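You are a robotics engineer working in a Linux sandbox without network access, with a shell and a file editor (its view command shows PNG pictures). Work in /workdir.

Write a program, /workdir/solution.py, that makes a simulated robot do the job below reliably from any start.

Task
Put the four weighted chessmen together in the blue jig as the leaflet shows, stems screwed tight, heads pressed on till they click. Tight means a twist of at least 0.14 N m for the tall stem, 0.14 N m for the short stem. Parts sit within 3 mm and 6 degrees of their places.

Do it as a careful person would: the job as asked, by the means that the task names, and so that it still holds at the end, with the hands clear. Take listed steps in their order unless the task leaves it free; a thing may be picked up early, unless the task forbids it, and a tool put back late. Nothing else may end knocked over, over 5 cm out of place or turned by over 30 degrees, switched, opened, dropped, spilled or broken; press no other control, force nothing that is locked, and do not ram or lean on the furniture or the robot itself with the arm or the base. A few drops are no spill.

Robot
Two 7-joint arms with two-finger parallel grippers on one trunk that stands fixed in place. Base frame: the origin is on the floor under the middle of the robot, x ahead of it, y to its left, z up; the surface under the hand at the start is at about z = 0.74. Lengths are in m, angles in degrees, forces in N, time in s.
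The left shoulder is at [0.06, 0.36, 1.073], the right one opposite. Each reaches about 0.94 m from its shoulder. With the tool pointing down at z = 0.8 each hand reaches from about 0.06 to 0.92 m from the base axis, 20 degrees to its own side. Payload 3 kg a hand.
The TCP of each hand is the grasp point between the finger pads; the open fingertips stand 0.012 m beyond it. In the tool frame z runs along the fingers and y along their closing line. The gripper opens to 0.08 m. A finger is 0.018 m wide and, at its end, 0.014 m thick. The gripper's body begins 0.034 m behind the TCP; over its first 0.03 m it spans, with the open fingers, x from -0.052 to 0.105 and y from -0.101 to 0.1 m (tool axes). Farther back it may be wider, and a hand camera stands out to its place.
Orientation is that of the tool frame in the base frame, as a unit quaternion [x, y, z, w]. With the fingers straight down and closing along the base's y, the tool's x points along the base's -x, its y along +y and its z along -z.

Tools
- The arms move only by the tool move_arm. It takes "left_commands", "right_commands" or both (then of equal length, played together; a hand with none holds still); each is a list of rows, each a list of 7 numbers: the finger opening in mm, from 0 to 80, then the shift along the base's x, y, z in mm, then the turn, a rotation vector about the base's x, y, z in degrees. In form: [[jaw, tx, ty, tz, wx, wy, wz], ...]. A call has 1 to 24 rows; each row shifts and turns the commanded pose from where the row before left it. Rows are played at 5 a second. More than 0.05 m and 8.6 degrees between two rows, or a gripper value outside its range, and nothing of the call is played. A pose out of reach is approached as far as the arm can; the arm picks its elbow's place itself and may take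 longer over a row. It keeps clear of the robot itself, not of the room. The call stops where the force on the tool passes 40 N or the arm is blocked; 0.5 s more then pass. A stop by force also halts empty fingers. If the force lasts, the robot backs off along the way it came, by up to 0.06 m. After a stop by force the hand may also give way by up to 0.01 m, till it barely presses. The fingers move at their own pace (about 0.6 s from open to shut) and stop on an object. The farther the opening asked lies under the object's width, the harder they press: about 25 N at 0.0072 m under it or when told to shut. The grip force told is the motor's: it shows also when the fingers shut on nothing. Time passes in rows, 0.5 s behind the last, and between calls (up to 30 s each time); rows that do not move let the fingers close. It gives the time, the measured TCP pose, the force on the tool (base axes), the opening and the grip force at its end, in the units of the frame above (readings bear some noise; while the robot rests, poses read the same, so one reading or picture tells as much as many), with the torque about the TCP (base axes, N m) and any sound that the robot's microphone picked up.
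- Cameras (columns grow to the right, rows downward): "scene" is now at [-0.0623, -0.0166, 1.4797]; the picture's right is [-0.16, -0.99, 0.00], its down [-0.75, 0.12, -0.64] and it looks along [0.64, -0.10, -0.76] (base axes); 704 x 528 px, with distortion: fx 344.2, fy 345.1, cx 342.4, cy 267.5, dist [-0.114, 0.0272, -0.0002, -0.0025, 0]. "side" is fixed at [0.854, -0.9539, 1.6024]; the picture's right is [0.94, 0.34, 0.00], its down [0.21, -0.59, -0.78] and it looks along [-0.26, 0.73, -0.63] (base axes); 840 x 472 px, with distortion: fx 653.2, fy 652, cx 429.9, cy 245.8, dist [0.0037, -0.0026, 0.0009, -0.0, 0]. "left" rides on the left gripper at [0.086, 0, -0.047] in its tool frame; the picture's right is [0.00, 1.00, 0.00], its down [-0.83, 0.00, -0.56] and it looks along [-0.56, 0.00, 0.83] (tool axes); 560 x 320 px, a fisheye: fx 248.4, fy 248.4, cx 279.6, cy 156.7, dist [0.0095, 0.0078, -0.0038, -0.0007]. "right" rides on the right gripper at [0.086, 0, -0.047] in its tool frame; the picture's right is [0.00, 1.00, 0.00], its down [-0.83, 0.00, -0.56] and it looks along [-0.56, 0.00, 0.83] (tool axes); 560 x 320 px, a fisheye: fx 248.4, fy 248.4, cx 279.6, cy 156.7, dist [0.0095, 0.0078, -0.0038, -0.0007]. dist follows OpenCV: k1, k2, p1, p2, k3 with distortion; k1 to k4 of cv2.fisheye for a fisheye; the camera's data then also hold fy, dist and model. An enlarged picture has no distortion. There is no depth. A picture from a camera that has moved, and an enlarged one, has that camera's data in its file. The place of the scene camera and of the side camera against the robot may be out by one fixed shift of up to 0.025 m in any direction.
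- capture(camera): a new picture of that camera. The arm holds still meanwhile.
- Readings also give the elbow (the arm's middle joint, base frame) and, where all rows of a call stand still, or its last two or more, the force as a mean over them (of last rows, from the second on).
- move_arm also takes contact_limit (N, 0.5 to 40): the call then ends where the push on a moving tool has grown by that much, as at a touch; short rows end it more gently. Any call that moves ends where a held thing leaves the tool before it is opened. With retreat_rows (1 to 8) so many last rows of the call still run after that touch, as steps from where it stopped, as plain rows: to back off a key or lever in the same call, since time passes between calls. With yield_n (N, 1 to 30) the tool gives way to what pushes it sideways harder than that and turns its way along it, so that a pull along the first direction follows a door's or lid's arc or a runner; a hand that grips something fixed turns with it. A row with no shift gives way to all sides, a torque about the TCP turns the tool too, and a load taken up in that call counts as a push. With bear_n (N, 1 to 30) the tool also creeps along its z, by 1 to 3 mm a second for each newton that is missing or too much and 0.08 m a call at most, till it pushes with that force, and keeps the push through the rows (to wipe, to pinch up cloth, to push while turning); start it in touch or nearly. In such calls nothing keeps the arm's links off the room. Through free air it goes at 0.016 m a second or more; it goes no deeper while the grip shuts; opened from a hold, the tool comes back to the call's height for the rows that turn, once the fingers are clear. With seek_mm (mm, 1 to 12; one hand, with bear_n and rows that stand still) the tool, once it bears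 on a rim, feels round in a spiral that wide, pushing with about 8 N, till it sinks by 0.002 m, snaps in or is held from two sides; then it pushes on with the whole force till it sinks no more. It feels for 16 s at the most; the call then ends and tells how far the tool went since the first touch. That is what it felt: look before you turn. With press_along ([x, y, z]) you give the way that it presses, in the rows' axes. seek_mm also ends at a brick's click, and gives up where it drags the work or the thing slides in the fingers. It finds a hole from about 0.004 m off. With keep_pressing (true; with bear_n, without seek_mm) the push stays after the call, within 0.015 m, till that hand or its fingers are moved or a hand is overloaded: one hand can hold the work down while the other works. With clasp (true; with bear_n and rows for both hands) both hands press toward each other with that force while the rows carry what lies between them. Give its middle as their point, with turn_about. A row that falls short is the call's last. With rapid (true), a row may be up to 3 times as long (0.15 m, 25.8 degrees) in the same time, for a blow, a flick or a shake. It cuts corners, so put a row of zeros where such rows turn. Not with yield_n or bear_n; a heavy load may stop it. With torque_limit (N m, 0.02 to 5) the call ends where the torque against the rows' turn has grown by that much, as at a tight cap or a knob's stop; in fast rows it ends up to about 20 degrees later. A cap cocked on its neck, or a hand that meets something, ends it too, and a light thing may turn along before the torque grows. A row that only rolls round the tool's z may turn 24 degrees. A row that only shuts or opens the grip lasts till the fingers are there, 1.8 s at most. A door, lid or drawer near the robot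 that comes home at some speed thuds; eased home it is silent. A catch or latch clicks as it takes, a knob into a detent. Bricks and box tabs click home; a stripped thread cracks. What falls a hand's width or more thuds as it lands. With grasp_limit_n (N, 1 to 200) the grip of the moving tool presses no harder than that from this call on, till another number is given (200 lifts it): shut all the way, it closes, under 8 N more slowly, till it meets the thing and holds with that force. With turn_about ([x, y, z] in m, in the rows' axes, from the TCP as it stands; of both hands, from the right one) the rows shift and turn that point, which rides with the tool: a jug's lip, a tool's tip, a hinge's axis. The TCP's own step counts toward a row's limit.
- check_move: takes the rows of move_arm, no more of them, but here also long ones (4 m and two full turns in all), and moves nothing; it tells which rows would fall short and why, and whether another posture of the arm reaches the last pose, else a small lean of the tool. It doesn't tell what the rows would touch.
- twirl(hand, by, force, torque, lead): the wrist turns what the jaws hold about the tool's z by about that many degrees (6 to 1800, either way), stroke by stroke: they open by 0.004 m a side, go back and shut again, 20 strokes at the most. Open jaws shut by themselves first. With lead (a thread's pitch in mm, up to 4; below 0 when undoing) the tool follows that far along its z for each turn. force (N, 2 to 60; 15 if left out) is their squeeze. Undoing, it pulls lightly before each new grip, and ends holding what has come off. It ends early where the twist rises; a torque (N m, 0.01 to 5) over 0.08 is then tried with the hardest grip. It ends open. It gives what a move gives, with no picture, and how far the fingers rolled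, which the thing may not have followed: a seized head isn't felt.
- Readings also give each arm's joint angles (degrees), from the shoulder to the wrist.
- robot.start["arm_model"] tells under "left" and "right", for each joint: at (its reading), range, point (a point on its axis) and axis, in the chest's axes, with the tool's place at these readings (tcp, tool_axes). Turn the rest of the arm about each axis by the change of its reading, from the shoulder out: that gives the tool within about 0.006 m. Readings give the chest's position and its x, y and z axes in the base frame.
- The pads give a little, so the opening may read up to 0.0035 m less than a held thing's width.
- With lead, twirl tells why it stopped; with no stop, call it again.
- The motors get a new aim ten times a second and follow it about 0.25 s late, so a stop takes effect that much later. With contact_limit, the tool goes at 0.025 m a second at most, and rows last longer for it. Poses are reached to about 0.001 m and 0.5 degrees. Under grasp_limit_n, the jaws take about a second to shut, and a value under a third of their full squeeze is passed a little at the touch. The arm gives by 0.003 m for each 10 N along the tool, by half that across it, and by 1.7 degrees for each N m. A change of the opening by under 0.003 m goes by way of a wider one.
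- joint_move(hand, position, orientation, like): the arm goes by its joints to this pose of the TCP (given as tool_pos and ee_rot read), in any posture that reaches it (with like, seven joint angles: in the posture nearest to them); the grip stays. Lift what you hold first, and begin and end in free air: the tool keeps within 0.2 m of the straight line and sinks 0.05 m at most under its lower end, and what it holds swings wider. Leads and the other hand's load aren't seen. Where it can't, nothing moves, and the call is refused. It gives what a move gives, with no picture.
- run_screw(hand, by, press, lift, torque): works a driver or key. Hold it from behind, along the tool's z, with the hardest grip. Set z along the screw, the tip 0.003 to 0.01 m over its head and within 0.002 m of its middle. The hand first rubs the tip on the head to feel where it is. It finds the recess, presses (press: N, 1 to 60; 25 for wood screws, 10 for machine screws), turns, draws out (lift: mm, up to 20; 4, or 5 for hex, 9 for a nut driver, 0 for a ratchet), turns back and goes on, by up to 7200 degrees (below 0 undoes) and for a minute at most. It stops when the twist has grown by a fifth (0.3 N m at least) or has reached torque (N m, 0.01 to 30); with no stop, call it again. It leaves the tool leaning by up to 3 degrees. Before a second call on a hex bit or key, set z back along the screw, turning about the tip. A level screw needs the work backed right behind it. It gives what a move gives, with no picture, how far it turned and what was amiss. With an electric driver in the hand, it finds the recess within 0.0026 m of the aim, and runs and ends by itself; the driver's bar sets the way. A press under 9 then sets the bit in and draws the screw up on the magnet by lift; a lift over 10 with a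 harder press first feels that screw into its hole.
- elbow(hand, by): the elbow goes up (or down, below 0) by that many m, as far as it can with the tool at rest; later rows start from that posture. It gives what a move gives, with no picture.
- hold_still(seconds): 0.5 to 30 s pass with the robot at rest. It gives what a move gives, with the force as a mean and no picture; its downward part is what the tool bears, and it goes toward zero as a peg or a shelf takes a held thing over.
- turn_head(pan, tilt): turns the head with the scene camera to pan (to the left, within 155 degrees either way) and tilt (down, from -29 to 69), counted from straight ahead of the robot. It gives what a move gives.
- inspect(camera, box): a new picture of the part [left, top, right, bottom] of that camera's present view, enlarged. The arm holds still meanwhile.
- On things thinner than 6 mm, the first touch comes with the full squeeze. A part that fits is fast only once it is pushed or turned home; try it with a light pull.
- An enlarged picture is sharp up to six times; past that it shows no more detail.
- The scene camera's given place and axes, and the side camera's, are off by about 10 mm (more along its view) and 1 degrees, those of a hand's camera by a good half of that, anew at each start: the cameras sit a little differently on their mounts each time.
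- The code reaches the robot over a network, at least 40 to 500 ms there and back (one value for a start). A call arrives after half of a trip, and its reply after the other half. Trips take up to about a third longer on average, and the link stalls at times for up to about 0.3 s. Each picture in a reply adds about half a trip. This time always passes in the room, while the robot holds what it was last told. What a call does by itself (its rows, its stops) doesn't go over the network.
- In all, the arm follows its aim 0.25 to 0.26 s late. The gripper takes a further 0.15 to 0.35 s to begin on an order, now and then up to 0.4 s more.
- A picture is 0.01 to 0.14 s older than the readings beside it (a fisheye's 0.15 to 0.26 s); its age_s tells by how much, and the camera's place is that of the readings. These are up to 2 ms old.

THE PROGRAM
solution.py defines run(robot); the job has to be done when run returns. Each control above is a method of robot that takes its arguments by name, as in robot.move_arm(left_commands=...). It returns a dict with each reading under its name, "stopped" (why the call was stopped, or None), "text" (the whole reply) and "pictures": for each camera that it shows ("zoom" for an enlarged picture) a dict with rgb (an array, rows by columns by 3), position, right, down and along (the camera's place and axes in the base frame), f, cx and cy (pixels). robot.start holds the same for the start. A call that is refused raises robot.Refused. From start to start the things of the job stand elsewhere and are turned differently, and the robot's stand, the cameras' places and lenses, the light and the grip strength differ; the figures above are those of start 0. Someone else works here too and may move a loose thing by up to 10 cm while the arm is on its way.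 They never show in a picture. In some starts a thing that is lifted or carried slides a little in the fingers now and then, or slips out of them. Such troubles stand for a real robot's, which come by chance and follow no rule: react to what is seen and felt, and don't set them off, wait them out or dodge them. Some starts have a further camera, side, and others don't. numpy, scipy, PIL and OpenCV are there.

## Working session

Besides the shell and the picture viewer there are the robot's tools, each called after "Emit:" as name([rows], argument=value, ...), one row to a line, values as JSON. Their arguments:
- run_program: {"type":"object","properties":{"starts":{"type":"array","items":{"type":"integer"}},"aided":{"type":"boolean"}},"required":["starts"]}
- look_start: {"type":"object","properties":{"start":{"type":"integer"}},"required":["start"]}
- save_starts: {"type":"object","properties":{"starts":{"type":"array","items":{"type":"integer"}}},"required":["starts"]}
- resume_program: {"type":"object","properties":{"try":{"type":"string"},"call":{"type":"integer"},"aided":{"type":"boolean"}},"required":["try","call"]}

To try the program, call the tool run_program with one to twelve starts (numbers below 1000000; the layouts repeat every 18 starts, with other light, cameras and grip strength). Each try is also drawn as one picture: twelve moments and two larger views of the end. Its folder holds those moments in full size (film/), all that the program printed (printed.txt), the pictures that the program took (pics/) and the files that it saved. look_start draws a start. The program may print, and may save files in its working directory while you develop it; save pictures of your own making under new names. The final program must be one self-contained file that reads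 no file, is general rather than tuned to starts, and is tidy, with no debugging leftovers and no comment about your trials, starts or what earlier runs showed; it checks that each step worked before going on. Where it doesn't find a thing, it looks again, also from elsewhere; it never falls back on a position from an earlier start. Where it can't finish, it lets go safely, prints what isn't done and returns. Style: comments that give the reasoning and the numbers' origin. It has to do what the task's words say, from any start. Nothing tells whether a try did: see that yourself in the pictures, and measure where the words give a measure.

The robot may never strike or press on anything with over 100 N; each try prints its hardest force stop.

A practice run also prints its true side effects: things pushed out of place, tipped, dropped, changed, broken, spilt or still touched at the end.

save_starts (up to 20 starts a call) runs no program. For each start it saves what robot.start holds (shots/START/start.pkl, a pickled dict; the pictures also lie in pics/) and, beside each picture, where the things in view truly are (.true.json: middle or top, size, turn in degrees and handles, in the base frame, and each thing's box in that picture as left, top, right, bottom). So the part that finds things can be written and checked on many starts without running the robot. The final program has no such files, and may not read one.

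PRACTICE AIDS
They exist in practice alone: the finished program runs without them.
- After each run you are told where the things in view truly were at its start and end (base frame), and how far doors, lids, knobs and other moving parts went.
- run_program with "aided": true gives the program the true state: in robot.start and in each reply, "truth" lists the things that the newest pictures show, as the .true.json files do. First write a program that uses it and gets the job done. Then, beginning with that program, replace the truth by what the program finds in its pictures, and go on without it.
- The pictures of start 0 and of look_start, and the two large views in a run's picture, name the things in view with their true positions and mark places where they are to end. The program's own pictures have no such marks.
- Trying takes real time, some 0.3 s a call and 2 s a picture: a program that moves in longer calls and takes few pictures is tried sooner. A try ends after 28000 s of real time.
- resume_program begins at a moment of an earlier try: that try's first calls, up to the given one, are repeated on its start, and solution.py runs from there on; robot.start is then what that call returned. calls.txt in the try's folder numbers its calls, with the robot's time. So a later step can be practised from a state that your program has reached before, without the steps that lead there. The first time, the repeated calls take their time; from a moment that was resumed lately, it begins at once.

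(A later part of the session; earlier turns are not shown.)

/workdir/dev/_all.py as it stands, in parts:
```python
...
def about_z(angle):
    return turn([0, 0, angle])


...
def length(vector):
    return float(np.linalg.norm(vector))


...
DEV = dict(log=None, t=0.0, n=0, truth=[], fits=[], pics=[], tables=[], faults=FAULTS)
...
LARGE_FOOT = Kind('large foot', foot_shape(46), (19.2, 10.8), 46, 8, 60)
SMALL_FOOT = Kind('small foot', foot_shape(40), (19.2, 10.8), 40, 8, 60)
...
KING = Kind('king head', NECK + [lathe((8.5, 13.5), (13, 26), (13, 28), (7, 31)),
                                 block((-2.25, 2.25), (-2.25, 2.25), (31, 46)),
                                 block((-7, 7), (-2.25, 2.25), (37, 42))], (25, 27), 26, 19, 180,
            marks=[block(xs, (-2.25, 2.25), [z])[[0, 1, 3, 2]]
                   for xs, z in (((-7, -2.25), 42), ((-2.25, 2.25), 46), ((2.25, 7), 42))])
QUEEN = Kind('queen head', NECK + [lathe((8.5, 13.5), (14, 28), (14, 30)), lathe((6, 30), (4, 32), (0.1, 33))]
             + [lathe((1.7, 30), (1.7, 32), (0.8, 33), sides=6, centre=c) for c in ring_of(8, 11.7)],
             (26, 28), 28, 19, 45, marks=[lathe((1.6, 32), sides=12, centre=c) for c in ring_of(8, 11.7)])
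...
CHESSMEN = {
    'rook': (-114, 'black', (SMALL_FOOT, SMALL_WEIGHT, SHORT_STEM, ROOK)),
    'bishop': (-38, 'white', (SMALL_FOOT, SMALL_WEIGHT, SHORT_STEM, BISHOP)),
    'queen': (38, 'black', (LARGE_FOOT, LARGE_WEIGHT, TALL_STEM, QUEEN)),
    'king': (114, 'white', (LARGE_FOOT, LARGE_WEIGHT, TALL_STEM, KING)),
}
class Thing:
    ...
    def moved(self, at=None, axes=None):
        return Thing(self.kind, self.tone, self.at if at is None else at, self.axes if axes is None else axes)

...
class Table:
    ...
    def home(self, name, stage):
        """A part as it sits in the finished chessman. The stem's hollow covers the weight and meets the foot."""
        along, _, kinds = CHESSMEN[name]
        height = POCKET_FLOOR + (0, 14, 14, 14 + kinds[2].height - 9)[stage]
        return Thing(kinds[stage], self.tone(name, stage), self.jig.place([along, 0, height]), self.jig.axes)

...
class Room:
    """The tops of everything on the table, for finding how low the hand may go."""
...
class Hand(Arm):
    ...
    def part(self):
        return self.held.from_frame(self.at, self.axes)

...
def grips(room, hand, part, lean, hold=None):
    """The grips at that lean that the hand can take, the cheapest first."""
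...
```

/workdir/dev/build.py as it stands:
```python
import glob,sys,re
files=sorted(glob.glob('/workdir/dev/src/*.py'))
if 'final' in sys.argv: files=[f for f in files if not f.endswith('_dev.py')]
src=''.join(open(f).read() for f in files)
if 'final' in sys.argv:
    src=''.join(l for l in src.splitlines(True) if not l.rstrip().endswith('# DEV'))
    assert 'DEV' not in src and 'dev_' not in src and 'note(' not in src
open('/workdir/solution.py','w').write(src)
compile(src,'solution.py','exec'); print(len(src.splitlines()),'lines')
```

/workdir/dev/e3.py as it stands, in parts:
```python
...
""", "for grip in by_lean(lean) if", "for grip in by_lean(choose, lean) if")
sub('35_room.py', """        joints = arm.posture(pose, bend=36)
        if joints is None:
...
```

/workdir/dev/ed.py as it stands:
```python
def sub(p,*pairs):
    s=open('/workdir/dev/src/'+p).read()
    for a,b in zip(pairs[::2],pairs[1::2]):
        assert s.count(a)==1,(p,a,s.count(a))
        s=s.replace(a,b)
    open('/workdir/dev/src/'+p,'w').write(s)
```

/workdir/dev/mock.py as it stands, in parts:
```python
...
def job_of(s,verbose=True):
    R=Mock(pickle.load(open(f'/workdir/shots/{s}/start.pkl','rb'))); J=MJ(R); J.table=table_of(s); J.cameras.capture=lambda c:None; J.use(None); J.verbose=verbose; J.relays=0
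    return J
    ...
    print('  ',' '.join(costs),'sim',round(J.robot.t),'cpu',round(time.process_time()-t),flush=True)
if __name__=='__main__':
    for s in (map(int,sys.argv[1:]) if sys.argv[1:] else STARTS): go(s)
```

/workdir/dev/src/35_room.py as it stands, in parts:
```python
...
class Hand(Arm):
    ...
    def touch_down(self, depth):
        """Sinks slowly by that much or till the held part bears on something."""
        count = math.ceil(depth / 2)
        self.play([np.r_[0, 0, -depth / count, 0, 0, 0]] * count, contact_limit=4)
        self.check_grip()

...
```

```bash
cd /workdir; sed -n "222,246p" data/028/242/log.txt | cut -c1-250; echo; sed -n "168,192p" data/028/251/log.txt | cut -c1-200; echo; sed -n 428,443p data/028/246/log.txt | cut -c1-200; wc -l /tmp/m3.txt; tail -1 /tmp/m3.txt
```

```text
 378.4   . l [593.4  13.1 783.  -90.2  -0.2] F [ 0.2  0.7 -0.1] Tz 0.02 o 44.8 q [ 19. 105. -43.] 
 379.2   . l [593.8  12.7 783.  -89.6  -0.2] F [-0.1 -0.5  0. ] Tz -0.01 o 44.8 q [ 19. 106. -42.] 
 380.1   . l [594.6  14.  783.1 -89.6  -0.2] F [-0.3  0.3 -0.6] Tz -0.01 o 44.8 q [ 19. 105. -43.] 
 380.9   . l [593.4  12.7 782.8 -90.2  -0.2] F [ 0.7  0.9 -0.4] Tz 0.02 o 44.8 q [ 19. 106. -43.] 
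 381.7   . l [593.5  12.7 782.9 -90.2  -0.2] F [ 0.5 -1.2 -0.3] Tz -0.01 o 44.8 q [ 19. 106. -43.] 
 382.6   . l [593.6  13.9 782.9 -90.2  -0.2] F [ 0.3 -0.1 -1. ] Tz -0.01 o 44.8 q [ 19. 106. -43.] 
 383.4   . l [594.2  13.  783.  -90.2  -0.2] F [-0.4  0.4 -0.1] Tz 0.02 o 44.8 q [ 19. 105. -43.] 
 384.2   . l [594.4  13.2 783.1 -90.2  -0.2] F [-0.5 -0.2  0.8] Tz -0.01 o 44.8 q [ 19. 105. -43.] 
 385.1   . l [594.4  14.2 778.6 -90.2  -0.2] F [ 0.1  0.3 -0.1] Tz 0.01 o 44.8 q [ 19. 105. -43.] 
 385.9   . l [594.5  13.5 776.9 -90.2  -0.2] F [ 0.7  0.3 -0.2] Tz -0.02 o 44.8 q [ 18. 105. -43.] 
 386.8   . l [593.9  12.9 777.  -90.2  -0.2] F [ 0.8  0.1 -0.2] Tz -0.04 o 44.8 q [ 18. 105. -43.] 
 387.6   . l [594.1  13.1 776.7 -89.6  -0.2] F [-0.4  0.4 -0.6] Tz 0.0 o 44.8 q [ 19. 105. -43.] 
 389.0   . l [594.2  12.3 772.9 -89.6  -0.2] F [-0.2 -0.4 -0.5] Tz -0.02 o 44.8 q [ 19. 105. -43.] ['stopped in row 4 (left hand): the force on the tool passed its limit at 40 N (the readings are from after the stop); the commanded pose is now the me
 389.0 touched at 5.25 [ 0.5 -0.7]
 406.6   . l [594.5  12.3 768.  -89.9  -0.2] F [-1.9 -0.1  6.1] Tz 0.05 o 44.8 q [ 18. 104. -42.] ['the left tool went since the first touch: [0.0002, 0.0002, 0.0]']
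 406.6 sought to 0.35 [ 0.9 -0.7]
 408.3   . l [594.5  12.4 768.  -89.9  -0.2] F [ 0.1 -0.9 -0.2] Tz -0.01 o 60.9 q [ 18. 104. -42.] 
 409.7   . l [594.6  13.6 805.8 -89.9  -0.2] F [ 0.2 -0.1  0.3] Tz -0.01 o 60.9 q [ 20. 106. -44.] 
 410.9   . l [592.4  13.6 842.3 -89.9  -0.3] F [-0.6 -0.1 -0.5] Tz -0.01 o 60.9 q [ 22. 108. -45.] 
 412.1   . l [592.6  13.7 842.1 -89.9  -0.2] F [ 0.5 -0.2  0.3] Tz 0.01 o 60.9 q [ 22. 107. -45.] 
 412.1 at home white large foot pic 70 score 0.72 moved [-0.1 -1.3 -0.7] [ 0.1 -0.  -0.4] true-found [ 0.3  1.2 -0.3] yaw 0 tilt 0
 412.1 move steel small weight [434.8 115.8 741. ] right [434.8 115.8 755.  120.    0. ] None tilt 0.03 cost 40.0 to [ 593.5 -213.9  763. ] 0.0
 423.6   . l [592.4  15.8 899.3 -89.8  -0.2] F [-0.6 -0.1 -0.5] Tz -0.03 o 60.9 q [ 24. 108. -47.] 
 424.9   . l [580.7  21.9 999.6 -89.8  -0.2] F [-0.3 -0.3 -0.8] Tz 0.01 o 60.9 q [ 27. 107. -50.] 
 427.3   . l [ 379.7  479.8 1130.4    0.2    0.1] F [0.4 0.2 0.1] Tz 0.0 o 60.9 q [ -1. 146. -20.] 

 303.2   . l [737.4 177.3 836.6 -63.1  -0.2] F [ 0.2 -0.2  0.2] Tz 0.01 o 60.9 q [ 14.  90. -40.] 
 304.4   . l [737.5 177.3 836.6 -63.1  -0.2] F [0.  0.1 0. ] Tz 0.01 o 60.9 q [ 14.  90. -40.] 
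 304.4 locate black large foot pic 54 score 0.88 moved [ 0.6 -0.2 -0.1] [ 0.1  0.  -2.1] true-found [-1.3  1.  -0.7] yaw 0 tilt 0
 306.9   . l [736.1 173.2 809.8 -65.    0.3] F [ 0.7  0.1 -0.2] Tz 0.0 o 60.9 q [ 14.  89. -42.] 
 308.6   . l [735.  173.4 808.7 -65.    0.3] F [ 1.  -0.1 -0.8] Tz 0.0 o 60.9 q [ 14.  89. -42.] 
 309.5   . l [736.2 172.2 810.  -65.    0.3] F [-0.3  0.  -0.2] Tz 0.01 o 60.9 q [ 14.  89. -42.] 
 310.4   . l [736.2 174.5 810.7 -64.8   0.3] F [ 0.6  1.2 -0.1] Tz 0.0 o 60.9 q [ 14.  89. -42.] 
 311.4   . l [736.2 173.2 809.4 -65.5  -0.2] F [-0.9  0.4  0. ] Tz -0.03 o 60.9 q [ 13.  89. -42.] 
 312.3   . l [736.7 174.1 809.4 -65.3  -0.1] F [ 0.8 -0.8 -0.3] Tz -0.03 o 60.9 q [ 13.  89. -42.] 
 313.2   . l [736.7 174.2 809.4 -65.3  -0.1] F [ 0.8 -0.1 -0.4] Tz 0.0 o 60.9 q [ 13.  89. -42.] 
 314.1   . l [735.6 174.3 809.5 -65.3  -0.1] F [ 0.1  0.2 -0.1] Tz -0.02 o 60.9 q [ 13.  89. -42.] 
 315.1   . l [735.7 174.2 810.7 -65.3  -0.1] F [ 0.7  1.  -0.2] Tz 0.03 o 60.9 q [ 13.  89. -42.] 
 317.8   . l [735.8 172.8 761.  -64.8  -0.1] F [-0.3  0.8  0. ] Tz -0.04 o 60.9 q [ 12.  87. -41.] 
 318.7   . l [735.9 173.8 760.2 -64.8  -0.1] F [ 0.9  0.8 -0.1] Tz -0.02 o 60.9 q [ 12.  87. -41.] 
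 319.6   . l [737.1 174.  759.9 -64.8  -0.1] F [-0.1  0.5  0. ] Tz -0.01 o 60.9 q [ 12.  87. -41.] 
 320.5   . l [735.9 175.1 760.1 -64.8  -0.1] F [ 0.4  0.1 -0.8] Tz 0.01 o 60.9 q [ 12.  87. -41.] 
 321.4   . l [736.1 173.7 760.2 -64.8  -0.1] F [0.2 0.8 0.3] Tz -0.02 o 60.9 q [ 12.  87. -41.] 
 323.3   . l [736.  173.8 760.1 -64.8  -0.1] F [-0.1 -1.3  0.1] Tz 0.02 o 0.0 q [ 12.  87. -41.] 
 323.3 gripped black large foot width 46.0 opening 0.0
 324.8   . l [736.  173.8 760.1 -64.8  -0.1] F [-0.5 -0.2 -0.2] Tz 0.02 o 61.3 q [ 12.  87. -41.] 
 324.8 TROUBLE ('queen', 0) the fingers did not find the black large foot
 326.0   . l [736.  173.8 760.  -64.8  -0.1] F [0.1 1.1 0.1] Tz 0.05 o 61.3 q [ 12.  87. -41.] 
 327.2   . l [736.  173.8 760.1 -64.8  -0.1] F [-0.1  0.5 -0.5] Tz -0.01 o 61.3 q [ 12.  87. -41.] 
 329.7   . l [737.  173.8 928.7 -64.8  -0.1] F [-0.2 -0.3  0. ] Tz -0.02 o 61.3 q [ 16.  88. -43.] 
 330.6   . l [737.9 173.4 929.9 -64.8  -0.1] F [-0.1 -0.3  0.5] Tz 0.03 o 61.3 q [ 16.  88. -43.] 

 750.6   . l [694.6 164.8 806.6 -74.9  -0. ] F [-0.1  0.4  0.1] Tz 0.0 o 26.7 q [ 10. 100. -51.] 
 751.8   . l [694.6 165.  806.9 -74.9   0.2] F [ 0.8  0.7 -0.7] Tz 0.01 o 26.7 q [ 10. 100. -51.] 
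 751.8 in hand steel large weight pic 122 score 0.73 moved [0. 0. 0.] [0. 0. 0.] true-found [ 0.4  0.3 -0.4] yaw 62 tilt 0
 753.6   . l [692.9 165.1 806.5 -74.9   0.2] F [-0.2 -0.6  0. ] Tz -0.01 o 26.7 q [ 10. 100. -51.] 
 754.5   . l [693.2 165.1 802.6 -74.9   0.2] F [ 0.1 -0.7  0.1] Tz 0.0 o 26.7 q [ 10. 100. -51.] 
 755.6   . l [693.1 165.1 802.6 -74.9   0.2] F [ 1.2  0.1 -0.2] Tz 0.01 o 26.7 q [ 10. 100. -51.] 
 756.5   . l [693.2 164.9 801.  -74.9   0.2] F [ 0.1 -0.3 -0.3] Tz 0.0 o 26.7 q [ 10. 100. -51.] 
 760.3   . l [692.9 165.  777.  -74.9   0.2] F [ 1.1 -0.8  0.9] Tz -0.02 o 26.7 q [ 10.  99. -51.] ["stopped in row 14 (left hand): the force on the tool changed by as much as was asked; the commanded
 760.3 touched at -0.5 [-0.4 -0.2]
 761.6   . l [691.7 164.9 777.3 -74.9   0.2] F [ 0.4 -0.6  0. ] Tz 0.0 o 42.5 q [ 10. 100. -51.] 
 763.2   . l [690.4 164.5 817.1 -74.9   0.2] F [0.  0.7 0. ] Tz -0.01 o 42.5 q [ 11. 101. -51.] 
 764.3   . l [693.9 166.6 851.9 -74.7   0.1] F [ 0.2 -0.4 -0.8] Tz 0.03 o 42.5 q [ 12. 101. -52.] 
 765.5   . l [694.  166.2 852.3 -74.9   0.2] F [0.8 0.  0.3] Tz -0.01 o 42.5 q [ 12. 101. -52.] 
 765.5 at home steel large weight pic 124 score 0.6 moved [-0.2 -0.3  1.8] [ 0.  -0.1  0. ] true-found [-0.1 -0.7 -2.8] yaw -28 tilt 0
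 765.5 move black short stem [ 797.9 -421.7  741.1] right [ 797.9 -421.7  779.1   90.     0. ] None tilt 0.13 cost 50.74 to [693.4 -63.1 763. ] 0.0
 770.5   . l [693.9 165.7 900.8 -74.9   0.1] F [ 1.  -0.2 -0.1] Tz 0.0 o 42.5 q [ 13. 101. -52.] 
111 /tmp/m3.txt
5 white king head [ 390. -148.  741.] 392 l0 0 unreach 0
```

```bash
cd /workdir; grep -ho "passed its limit at [0-9]* N" -r runs/*/log.txt data/0*/*/log.txt 2>/dev/null | sort | uniq -c; grep -l "passed its limit at" -r runs/*/log.txt data/0*/*/log.txt 2>/dev/null | head -20; ls runs | wc -l; du -sh runs data; df -h /workdir | tail -1; grep -c "as much as was asked" data/02[678]/*/log.txt | awk -F: '{s+=$2} END {print s}'
```

```text
      2 passed its limit at 40 N
      2 passed its limit at 47 N
runs/010_start0/log.txt
runs/028_start242/log.txt
data/028/242/log.txt
96
5.7G	runs
5.3G	data
/dev/vda        252G   18G   64G  22% /
483
```

```bash
cd /workdir/dev; cat > t47.py <<'E'
from mock import *
order=list(itertools.product(range(4),CHESSMEN))
def case(s,kind,tone,at,yaw=0):
    J=job_of(s,True); W=J.table; part=min([t for t in W.loose if t.kind is kind and t.tone==tone],key=lambda t:length(t.at[:2]-at))
    k=next(i for i,(st,nm) in enumerate(order) if W.home(nm,st).kind is part.kind and W.tone(nm,st)==part.tone)
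    for st,nm in order[:k]:
        h=W.home(nm,st); W.loose.remove(min((t for t in W.loose if t.kind is h.kind and t.tone==h.tone and t is not part),key=lambda t:length(t.at-h.at))); W.seated[nm].append(h)
    p=part.moved(np.r_[at,part.at[2]],about_z(yaw)); W.loose[W.loose.index(part)]=p
    return J,p,order[k]
def plot(J,p,name):
    room=Room(J.table); im=np.full((700,1200,3),255,np.uint8)
    for x,y,z in room.tops[::-1]:
        c=int(np.clip((z-741)*2.5,0,255)); cv2.circle(im,(int(600-y),int(1000-x)),2,(255-c,100,c),-1)
    cv2.circle(im,(int(600-p.at[1]),int(1000-p.at[0])),30,(0,160,0),2); return im[:500]
if __name__=='__main__':
    ims=[]
    for s,kind,tone,at in ((0,QUEEN,'black',[794,-29]),(10,SMALL_FOOT,'black',[883,366]),(2,KING,'white',[863,-68]),(4,LARGE_FOOT,'white',[883,260])):
        J,p,(st,nm)=case(s,kind,tone,at); ims.append(plot(J,p,s)); room=Room(J.table,without=[p])
        print(s,p,[(h.side[0],lean,len(g),round(g[0].cost)) for h in J.hands for lean in (0,8,-8,16,-16,22,-22,26,-26,32,-32,40,-40,46,-46) for g in [grips(room,h,p,lean)] if g],flush=True)
    cv2.imwrite('/tmp/v.png',cv2.resize(np.vstack([np.hstack(ims[:2]),np.hstack(ims[2:])]),None,fx=0.6,fy=0.6,interpolation=cv2.INTER_AREA))
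E
OMP_NUM_THREADS=1 python3 t47.py
```

```text
0 black queen head [('l', 16, 4, 194), ('l', -16, 1, 390), ('l', 22, 4, 211), ('l', -22, 4, 222), ('l', 26, 3, 239), ('l', -26, 3, 236), ('l', -32, 1, 416), ('r', 8, 5, 140), ('r', 16, 5, 164), ('r', -16, 1, 335), ('r', 22, 5, 187), ('r', -22, 4, 197), ('r', 26, 2, 241), ('r', -26, 2, 220), ('r', -32, 2, 265)]
10 black small foot [('l', 8, 1, 598), ('l', -8, 1, 644), ('l', 16, 1, 180), ('l', -16, 1, 226), ('l', 22, 3, 201), ('l', -22, 2, 246), ('l', 26, 3, 217), ('l', -26, 2, 263), ('l', -32, 3, 292), ('l', -40, 2, 386), ('l', -46, 1, 521)]
2 white king head []
4 white large foot []
```

View /tmp/v.png

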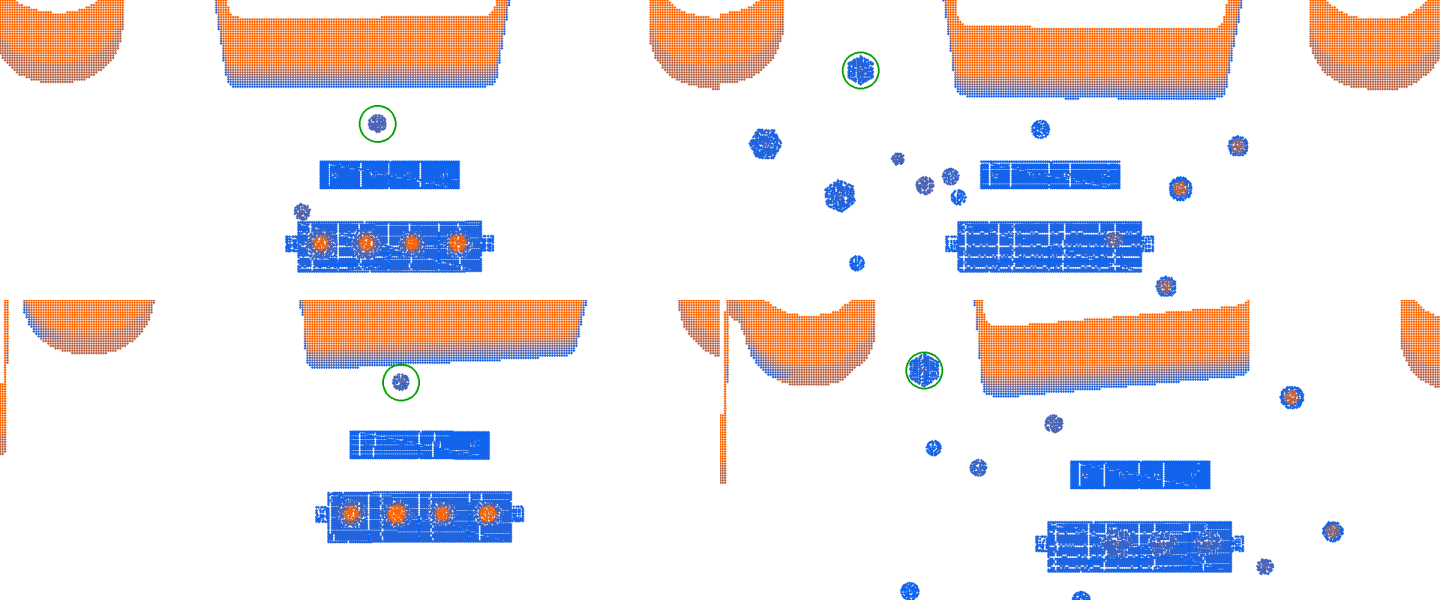

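```bash
cd /workdir/dev; cat > t48.py <<'E'
from t47 import *
import faulthandler; faulthandler.dump_traceback_later(200,exit=True)
DEV['log']=sys.stdout; import _all; _all.dev_reply=lambda *a:None
s,kind,tone,at=((0,QUEEN,'black',[794,-29]),(10,SMALL_FOOT,'black',[883,366]))[int(sys.argv[1])]
J,p,(st,nm)=case(s,kind,tone,at); t=time.process_time()
print(one(J,nm,st),time.process_time()-t)
E
(OMP_NUM_THREADS=1 python3 t48.py 0 > /tmp/a.txt 2>&1 &); sleep 4; OMP_NUM_THREADS=1 python3 t48.py 1 > /tmp/b.txt 2>&1; sleep 30; cut -c1-220 /tmp/a.txt /tmp/b.txt
```

```text
   0.0 move black queen head [794.  -29.  741.1] right [794.3 -28.9 767.1  15.    8. ] None tilt 0.0 cost 139.52 to [432.  -24.  741.1] 0.0
   0.0 gripped black queen head width 28.0 opening 27.0
  relay black queen head right [794.3 -28.9 767.1  15.    8. ] cost 100 -> [432.3 -23.9 805.1  15.    8. ] [432.  -24.  741.1] 0
   0.0 move black queen head [432.  -24.  741.1] right [432.  -24.  767.1  60.    0. ] None tilt 0.0 cost 0.0 to [593.9 -11.2 835.1] 0.0
   0.0 gripped black queen head width 28.0 opening 27.0
r0 18.533553868000002
   0.0 move white king head [600.6 -56.1 749.1] left [600.6 -56.1 774.1 219.    0. ] None tilt 0.03 cost 40.0 to [432.  -48.  741.1] 0.0
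   0.0 gripped white king head width 26.0 opening 25.0
  relay white king head left [600.6 -56.1 774.1 219.    0. ] cost 0 -> [ 432.  -48.  804. -135.   -0.] [432.  -48.  741.1] 0
   0.0 move black small foot [883.  366.  741.1] left [880.7 366.  760.    0.   16. ] None tilt 0.0 cost 140.27 to [768.  240.  741.1] 0.0
   0.0 gripped black small foot width 40.0 opening 39.0
  relay black small foot left [880.7 366.  760.    0.   16. ] cost 140 -> [765.8 240.6 797.9 -15.   16. ] [768.  240.  741.1] 0
   0.0 move black small foot [768.  240.  741.1] left [768.  240.  760.3 -15.    0. ] None tilt 0.0 cost 0.0 to [593.6 -63.8 749.1] 0.0
   0.0 gripped black small foot width 40.0 opening 39.0
l0 9.960697914
```

```bash
cd /workdir/dev; cat > /tmp/e.py <<'E'
from ed import sub
sub('35_room.py','''        """Sinks slowly by that much or till the held part bears on something."""
        count = math.ceil(depth / 2)
''','''        """Sinks by that much or till the held part bears on something; at 6 a second, since a stop comes late."""
        count = math.ceil(depth / 1.2)
''')
E
PYTHONPATH=. python3 /tmp/e.py; rm -rf src_v6; cp -r src src_v6; python3 build.py final; cd ..; awk 'length>120 {print FILENAME": "FNR}' solution.py; grep -n -i "DEV\|note(\|truth\|pickle\|open(\|start [0-9]\|trial\|layout" solution.py; python3 -m pyflakes solution.py 2>&1 | head; sed -n 1,290p solution.py
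```

```text
1965 lines
solution.py: 1697
python3.13: No module named pyflakes
"""Puts four weighted chessmen together in the blue jig: feet, weights, stems, heads, as the leaflet orders it.

1. The head's camera finds the jig. Both hands photograph it with the wrist turned all ways, which gives the jig's
   exact place and corrects each camera's mount.
2. The parts are found by laying the outlines of their known shapes on the edges in the pictures. Each part is
   looked at again right before it is taken, in the fingers, and on its place.
3. A part that can't go home in one move (too far, hemmed in, fallen over) is first stood on a free spot.
4. Parts are lowered till they touch. Stems are twirled down and their twist is proved by the wrist's torque.
   Heads are pressed till they click and then turned to face as in the leaflet.
5. Any step that goes wrong raises Trouble: the hands are emptied, the table is surveyed anew, the step is repeated.
"""
import contextlib
import functools
import itertools
import math

import cv2
import numpy as np
from scipy.ndimage import gaussian_filter1d
from scipy.spatial import ConvexHull, cKDTree
from scipy.spatial.transform import Rotation

# Lengths are in mm and angles in degrees throughout; only the robot's own calls use metres.
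UP = np.array([0.0, 0.0, 1.0])


def turn(vector):
    """The matrix of a rotation vector."""
    return cv2.Rodrigues(np.radians(np.asarray(vector, float)))[0]


def turn_between(a, b):
    """The rotation vector, in base axes, that takes orientation a to b."""
    return Rotation.from_matrix(b @ a.T).as_rotvec(degrees=True)


def swing(a, b):
    """The matrix of the shortest turn from direction a to direction b."""
    hinge = np.cross(a, b)
    return turn(unit(hinge) * math.degrees(math.atan2(length(hinge), a @ b)))


def about_z(angle):
    return turn([0, 0, angle])


def tool_axes(yaw, lean=0.0):
    """Fingers down, closing line level. A positive lean lowers the camera's side of the hand."""
    return about_z(yaw) @ turn([0, -lean, 0]) @ np.diag([-1.0, 1.0, -1.0])


def yaw_of(tool):
    return math.degrees(math.atan2(-tool[0, 1], tool[1, 1]))


def lean_of(up):
    """The tool's lean, from the upward direction in its frame."""
    return math.degrees(math.atan2(-up[0], -up[2]))


def bearing(vector):
    return math.degrees(math.atan2(vector[1], vector[0]))


def wrap(angle, period=360.0):
    return (angle + period / 2) % period - period / 2


def length(vector):
    return float(np.linalg.norm(vector))


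def unit(vectors):
    return vectors / (np.linalg.norm(vectors, axis=-1, keepdims=True) + 1e-9)


# ---------------------------------------------------------------------------------------------------------
# The things of the job. Sizes were measured in enlarged pictures of the parts. A shape is a list of convex
# pieces, each given by its corners; z is the part's axis and z = 0 its underside.

def lathe(*rings, sides=24, centre=(0.0, 0.0)):
    """A convex piece turned from (radius, height) pairs."""
    angles = np.arange(sides) * 2 * math.pi / sides
    return np.vstack([np.c_[centre[0] + r * np.cos(angles), centre[1] + r * np.sin(angles), np.full(sides, z)]
                      for r, z in rings])


def block(xs, ys, zs):
    return np.array(list(itertools.product(xs, ys, zs)), float)


def hexagon(flats, *heights):
    return lathe(*[(flats / math.sqrt(3), z) for z in heights], sides=6)


def foot_shape(flats):
    return [hexagon(flats, 0, 14), lathe((3.9, 14), (3.9, 34), sides=12)]


def stem_shape(rim, waist, collar):
    return [lathe((rim, 0), (rim, 5), (rim - 1.5, 6.2)), lathe((rim - 1.5, 6), (rim - 1.5, 11.3), waist[0]),
            lathe(*waist), lathe(waist[1], (7.5, 31)), lathe((7.5, 31), (7.5, collar - 7)),
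            lathe((7.5, collar - 7), (11, collar - 3), (11, collar)),
            lathe((3.35, collar), (3.35, collar + 8), sides=12)]


def ring_of(count, radius, start=0.0):
    return [about_z(start + i * 360 / count)[:2, 0] * radius for i in range(count)]


NECK = [lathe((10, 0), (10, 3), (8.5, 4.2)), lathe((8.5, 4), (8.5, 13.5))]
MITRE = [(8.5, 10), (10.2, 16), (10, 22), (7, 29), (3.5, 32)]
MERLON_TOPS = [np.array([about_z(45 + 90 * i + angle) @ [radius, 0, 28] for radius, half in ((13, 31.5), (9.5, -26.5))
                         for angle in np.linspace(-half, half, 5)]) for i in range(4)]


def edge_loops(loops, spacing=0.7):
    """Points along closed chains of edges; each row holds a point and its edge's direction."""
    rows = []
    for corners in loops:
        for a, b in zip(corners, np.roll(corners, -1, 0)):
            count = max(1, round(length(b - a) / spacing))
            rows += [np.r_[a + (b - a) * (i + 0.5) / count, b - a] for i in range(count)]
    return np.array(rows)


def slit_edge(height):
    """Where a plane through that height on the axis, rising by 0.9 toward -x, cuts the bishop's mitre."""
    angles, z = np.radians(np.linspace(93, 267, 30)), height
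    for _ in range(8):
        radius = np.interp(z, *np.transpose(MITRE)[::-1])
        z = height - 0.9 * radius * np.cos(angles)
    return np.c_[radius * np.cos(angles), radius * np.sin(angles), z]


def skin_of(pieces, spacing=3.0):
    """Points all over the surface, for measuring clearances."""
    points = []
    for piece in pieces:
        for a, b, c in piece[ConvexHull(piece).simplices]:
            count = math.ceil(max(length(a - b), length(b - c), length(a - c)) / spacing)
            u, v = np.argwhere(np.tri(count + 1)[::-1]).T[:, :, None] / count
            points.append(a + u * (b - a) + v * (c - a))
    return thin_out(np.vstack(points), spacing)


def thin_out(points, spacing):
    return points[np.unique(np.rint(points / spacing), axis=0, return_index=True)[1]]


class Kind:
    """A sort of part. `grip` holds the height of the TCP and that of the band which the pads touch, `middle` is
    the height of its centre of mass, and after a turn by `period` its outline is the same (0: after any turn).
    `shown` are the pieces whose outline is looked for, and `marks` the edges that tell how a head is turned."""

    def __init__(self, name, pieces, grip, grip_width, middle, period=0, shown=None, marks=()):
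        self.name, self.pieces, self.period, self.marks = name, pieces, period, edge_loops(marks)
        self.role = name.split()[-1]
        self.most_tilt = 90 if self.role == 'weight' else 180  # a weight is the same either way up
        (self.grip_at, self.band), self.grip_width, self.middle = grip, grip_width, middle
        self.shown = shown or pieces
        self.corners = np.vstack(pieces)
        self.height = self.corners[:, 2].max()
        self.radius = np.hypot(*self.corners[:, :2].T).max()
        # Let go at little more than half of the tilt that would tip it over, it drops back on its underside.
        underside = self.corners[self.corners[:, 2] == 0]
        self.safe_tilt = 0.55 * math.degrees(math.atan2(underside[:, 1].max(), middle))
        self.skin = skin_of(pieces)
        self.box = np.array([[self.corners.min(0), self.corners.max(0)]])
        self.faces = [ConvexHull(piece).equations for piece in pieces]
        lattice = block(*[np.arange(low + 1.5, high, 3) for low, high in self.box[0].T])
        self.core = lattice[self.contains(lattice)]

    def contains(self, points):
        return np.any([(points @ faces[:, :3].T + faces[:, 3]).max(1) < 0 for faces in self.faces], axis=0)

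    def rest_height(self, axes):
        """How high its centre of mass is over level ground."""
        return -((self.corners - UP * self.middle) @ axes[2]).min()

    def upright_axes(self):
        step = {'rack': 3, 'foot': 12}.get(self.role, 45)
        return [about_z(yaw) for yaw in range(0, max(1, self.period), step)]

    def fallen_axes(self):
        """The ways it can lie: at each tilt where its middle is lower than at the tilts next to it."""
        spin = about_z(30 if self.role == 'foot' else 90)
        poses = [turn([0, tilt, 0]) @ spin for tilt in range(182)]
        level = np.array([self.rest_height(axes) for axes in poses])
        rests = [i for i in range(45, self.most_tilt + 1) if level[i] <= level[i - 8:i + 9].min()]
        return [about_z(yaw) @ poses[i] for i in rests for yaw in range(0, 360 if i < 178 else 1, 12)]

    def any_axes(self):
        """All ways it can be turned, 15 to 20 degrees apart."""
        spins = (0, 20, 40) if self.role == 'foot' else (0,)
        return [about_z(heading) @ turn([0, tilt, 0]) @ about_z(spin) for spin in spins
                for tilt in range(0, self.most_tilt + 1, 15)
                for heading in np.linspace(0, 360, max(1, round(20 * math.sin(math.radians(tilt)))), endpoint=False)]


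def weight_kind(name, width):
    # Polished steel mirrors the table in its side, so only the top face shows a dependable outline.
    return Kind(name, [lathe((width / 2, 0), (width / 2, 10))], (14, 6.5), width, 5,
                shown=[lathe((width / 2, 10), sides=36)])


LARGE_FOOT = Kind('large foot', foot_shape(46), (19.2, 10.8), 46, 8, 60)
SMALL_FOOT = Kind('small foot', foot_shape(40), (19.2, 10.8), 40, 8, 60)
LARGE_WEIGHT = weight_kind('large weight', 28)
SMALL_WEIGHT = weight_kind('small weight', 23)
TALL_STEM = Kind('tall stem', stem_shape(19, [(12.5, 17.5), (9, 25)], 73), (53, 51), 15, 30)
SHORT_STEM = Kind('short stem', stem_shape(16.5, [(10.4, 16.5), (8.4, 24)], 53), (38, 36.5), 15, 22)
KING = Kind('king head', NECK + [lathe((8.5, 13.5), (13, 26), (13, 28), (7, 31)),
                                 block((-2.25, 2.25), (-2.25, 2.25), (31, 46)),
                                 block((-7, 7), (-2.25, 2.25), (37, 42))], (25, 27), 26, 19, 180,
            marks=[block(xs, (-2.25, 2.25), [z])[[0, 1, 3, 2]]
                   for xs, z in (((-7, -2.25), 42), ((-2.25, 2.25), 46), ((2.25, 7), 42))])
QUEEN = Kind('queen head', NECK + [lathe((8.5, 13.5), (14, 28), (14, 30)), lathe((6, 30), (4, 32), (0.1, 33))]
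             + [lathe((1.7, 30), (1.7, 32), (0.8, 33), sides=6, centre=c) for c in ring_of(8, 11.7)],
             (26, 28), 28, 19, 45, marks=[lathe((1.6, 32), sides=12, centre=c) for c in ring_of(8, 11.7)])
BISHOP = Kind('bishop head', [NECK[0], lathe((8.5, 4), (8.5, 10)), lathe(*MITRE)], (20, 18), 20.4, 16,
              marks=[np.vstack([slit_edge(18.05), slit_edge(16.35)[::-1]])])
ROOK = Kind('rook head', [lathe((10, 0), (10, 6)), lathe((10, 6), (13, 10), (13, 22))]
            + [np.vstack([top, top - 6 * UP]) for top in MERLON_TOPS], (19, 16), 26, 14, 90, marks=MERLON_TOPS)
RACK_PLATE = block((-115, 115), (-22, 22), (0, 8))
RACK = Kind('grey rack', [RACK_PLATE] + [lathe((3.2, 8), (3.2, 16), centre=(x, 0)) for x in (-90, -30, 30, 90)],
            (0, 0), 0, 4, 180, shown=[RACK_PLATE])

# The jig's x runs along its row of pockets from the rook to the king, its y from the back to the labels.
JIG = Kind('blue jig', [block((-152, 152), (-36, 46), (0, 13))], (0, 0), 0, 6, 360)
JIG_TABS = skin_of([block((side * 152, side * 172), (-12, 12), (0, 11)) for side in (-1, 1)])
POCKET_FLOOR, POCKET_PLAY = 8.0, 1.2

# The leaflet's chessmen: the pocket's place along the jig, the colour, and the parts from the bottom up.
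CHESSMEN = {
    'rook': (-114, 'black', (SMALL_FOOT, SMALL_WEIGHT, SHORT_STEM, ROOK)),
    'bishop': (-38, 'white', (SMALL_FOOT, SMALL_WEIGHT, SHORT_STEM, BISHOP)),
    'queen': (38, 'black', (LARGE_FOOT, LARGE_WEIGHT, TALL_STEM, QUEEN)),
    'king': (114, 'white', (LARGE_FOOT, LARGE_WEIGHT, TALL_STEM, KING)),
}


class Thing:
    """A part, the rack or the jig, where it is believed to be; `score` is how much of its outline was seen."""

    def __init__(self, kind, tone, at, axes, score=0.0):
        self.kind, self.tone, self.score = kind, tone, score
        self.at, self.axes = np.array(at, float), np.array(axes, float)

    def __str__(self):
        return f'{self.tone} {self.kind.name}'

    def moved(self, at=None, axes=None):
        return Thing(self.kind, self.tone, self.at if at is None else at, self.axes if axes is None else axes)

    def place(self, points):
        return np.asarray(points, float) @ self.axes.T + self.at

    def local(self, points):
        return (points - self.at) @ self.axes

    def in_frame(self, origin, axes):
        return self.moved((self.at - origin) @ axes, axes.T @ self.axes)

    def from_frame(self, origin, axes):
        return self.moved(origin + axes @ self.at, axes @ self.axes)

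    @property
    def centre(self):
        return self.at + self.axes[:, 2] * self.kind.middle

    @property
    def tilt(self):
        return math.degrees(math.acos(np.clip(self.axes[2, 2], -1, 1)))

    @property
    def yaw(self):
        return bearing(self.axes[:, 0])

    @property
    def skin(self):
        return self.place(self.kind.skin)

    def overlaps(self, other):
        """Whether the two share more of their room than a weight does with the stud in its hole (12 %)."""
        return length(self.centre - other.centre) < 80 and any(
            a.kind.contains(a.local(b.place(b.kind.core))).mean() > 0.18 for a, b in ((self, other), (other, self)))


# ---------------------------------------------------------------------------------------------------------
```

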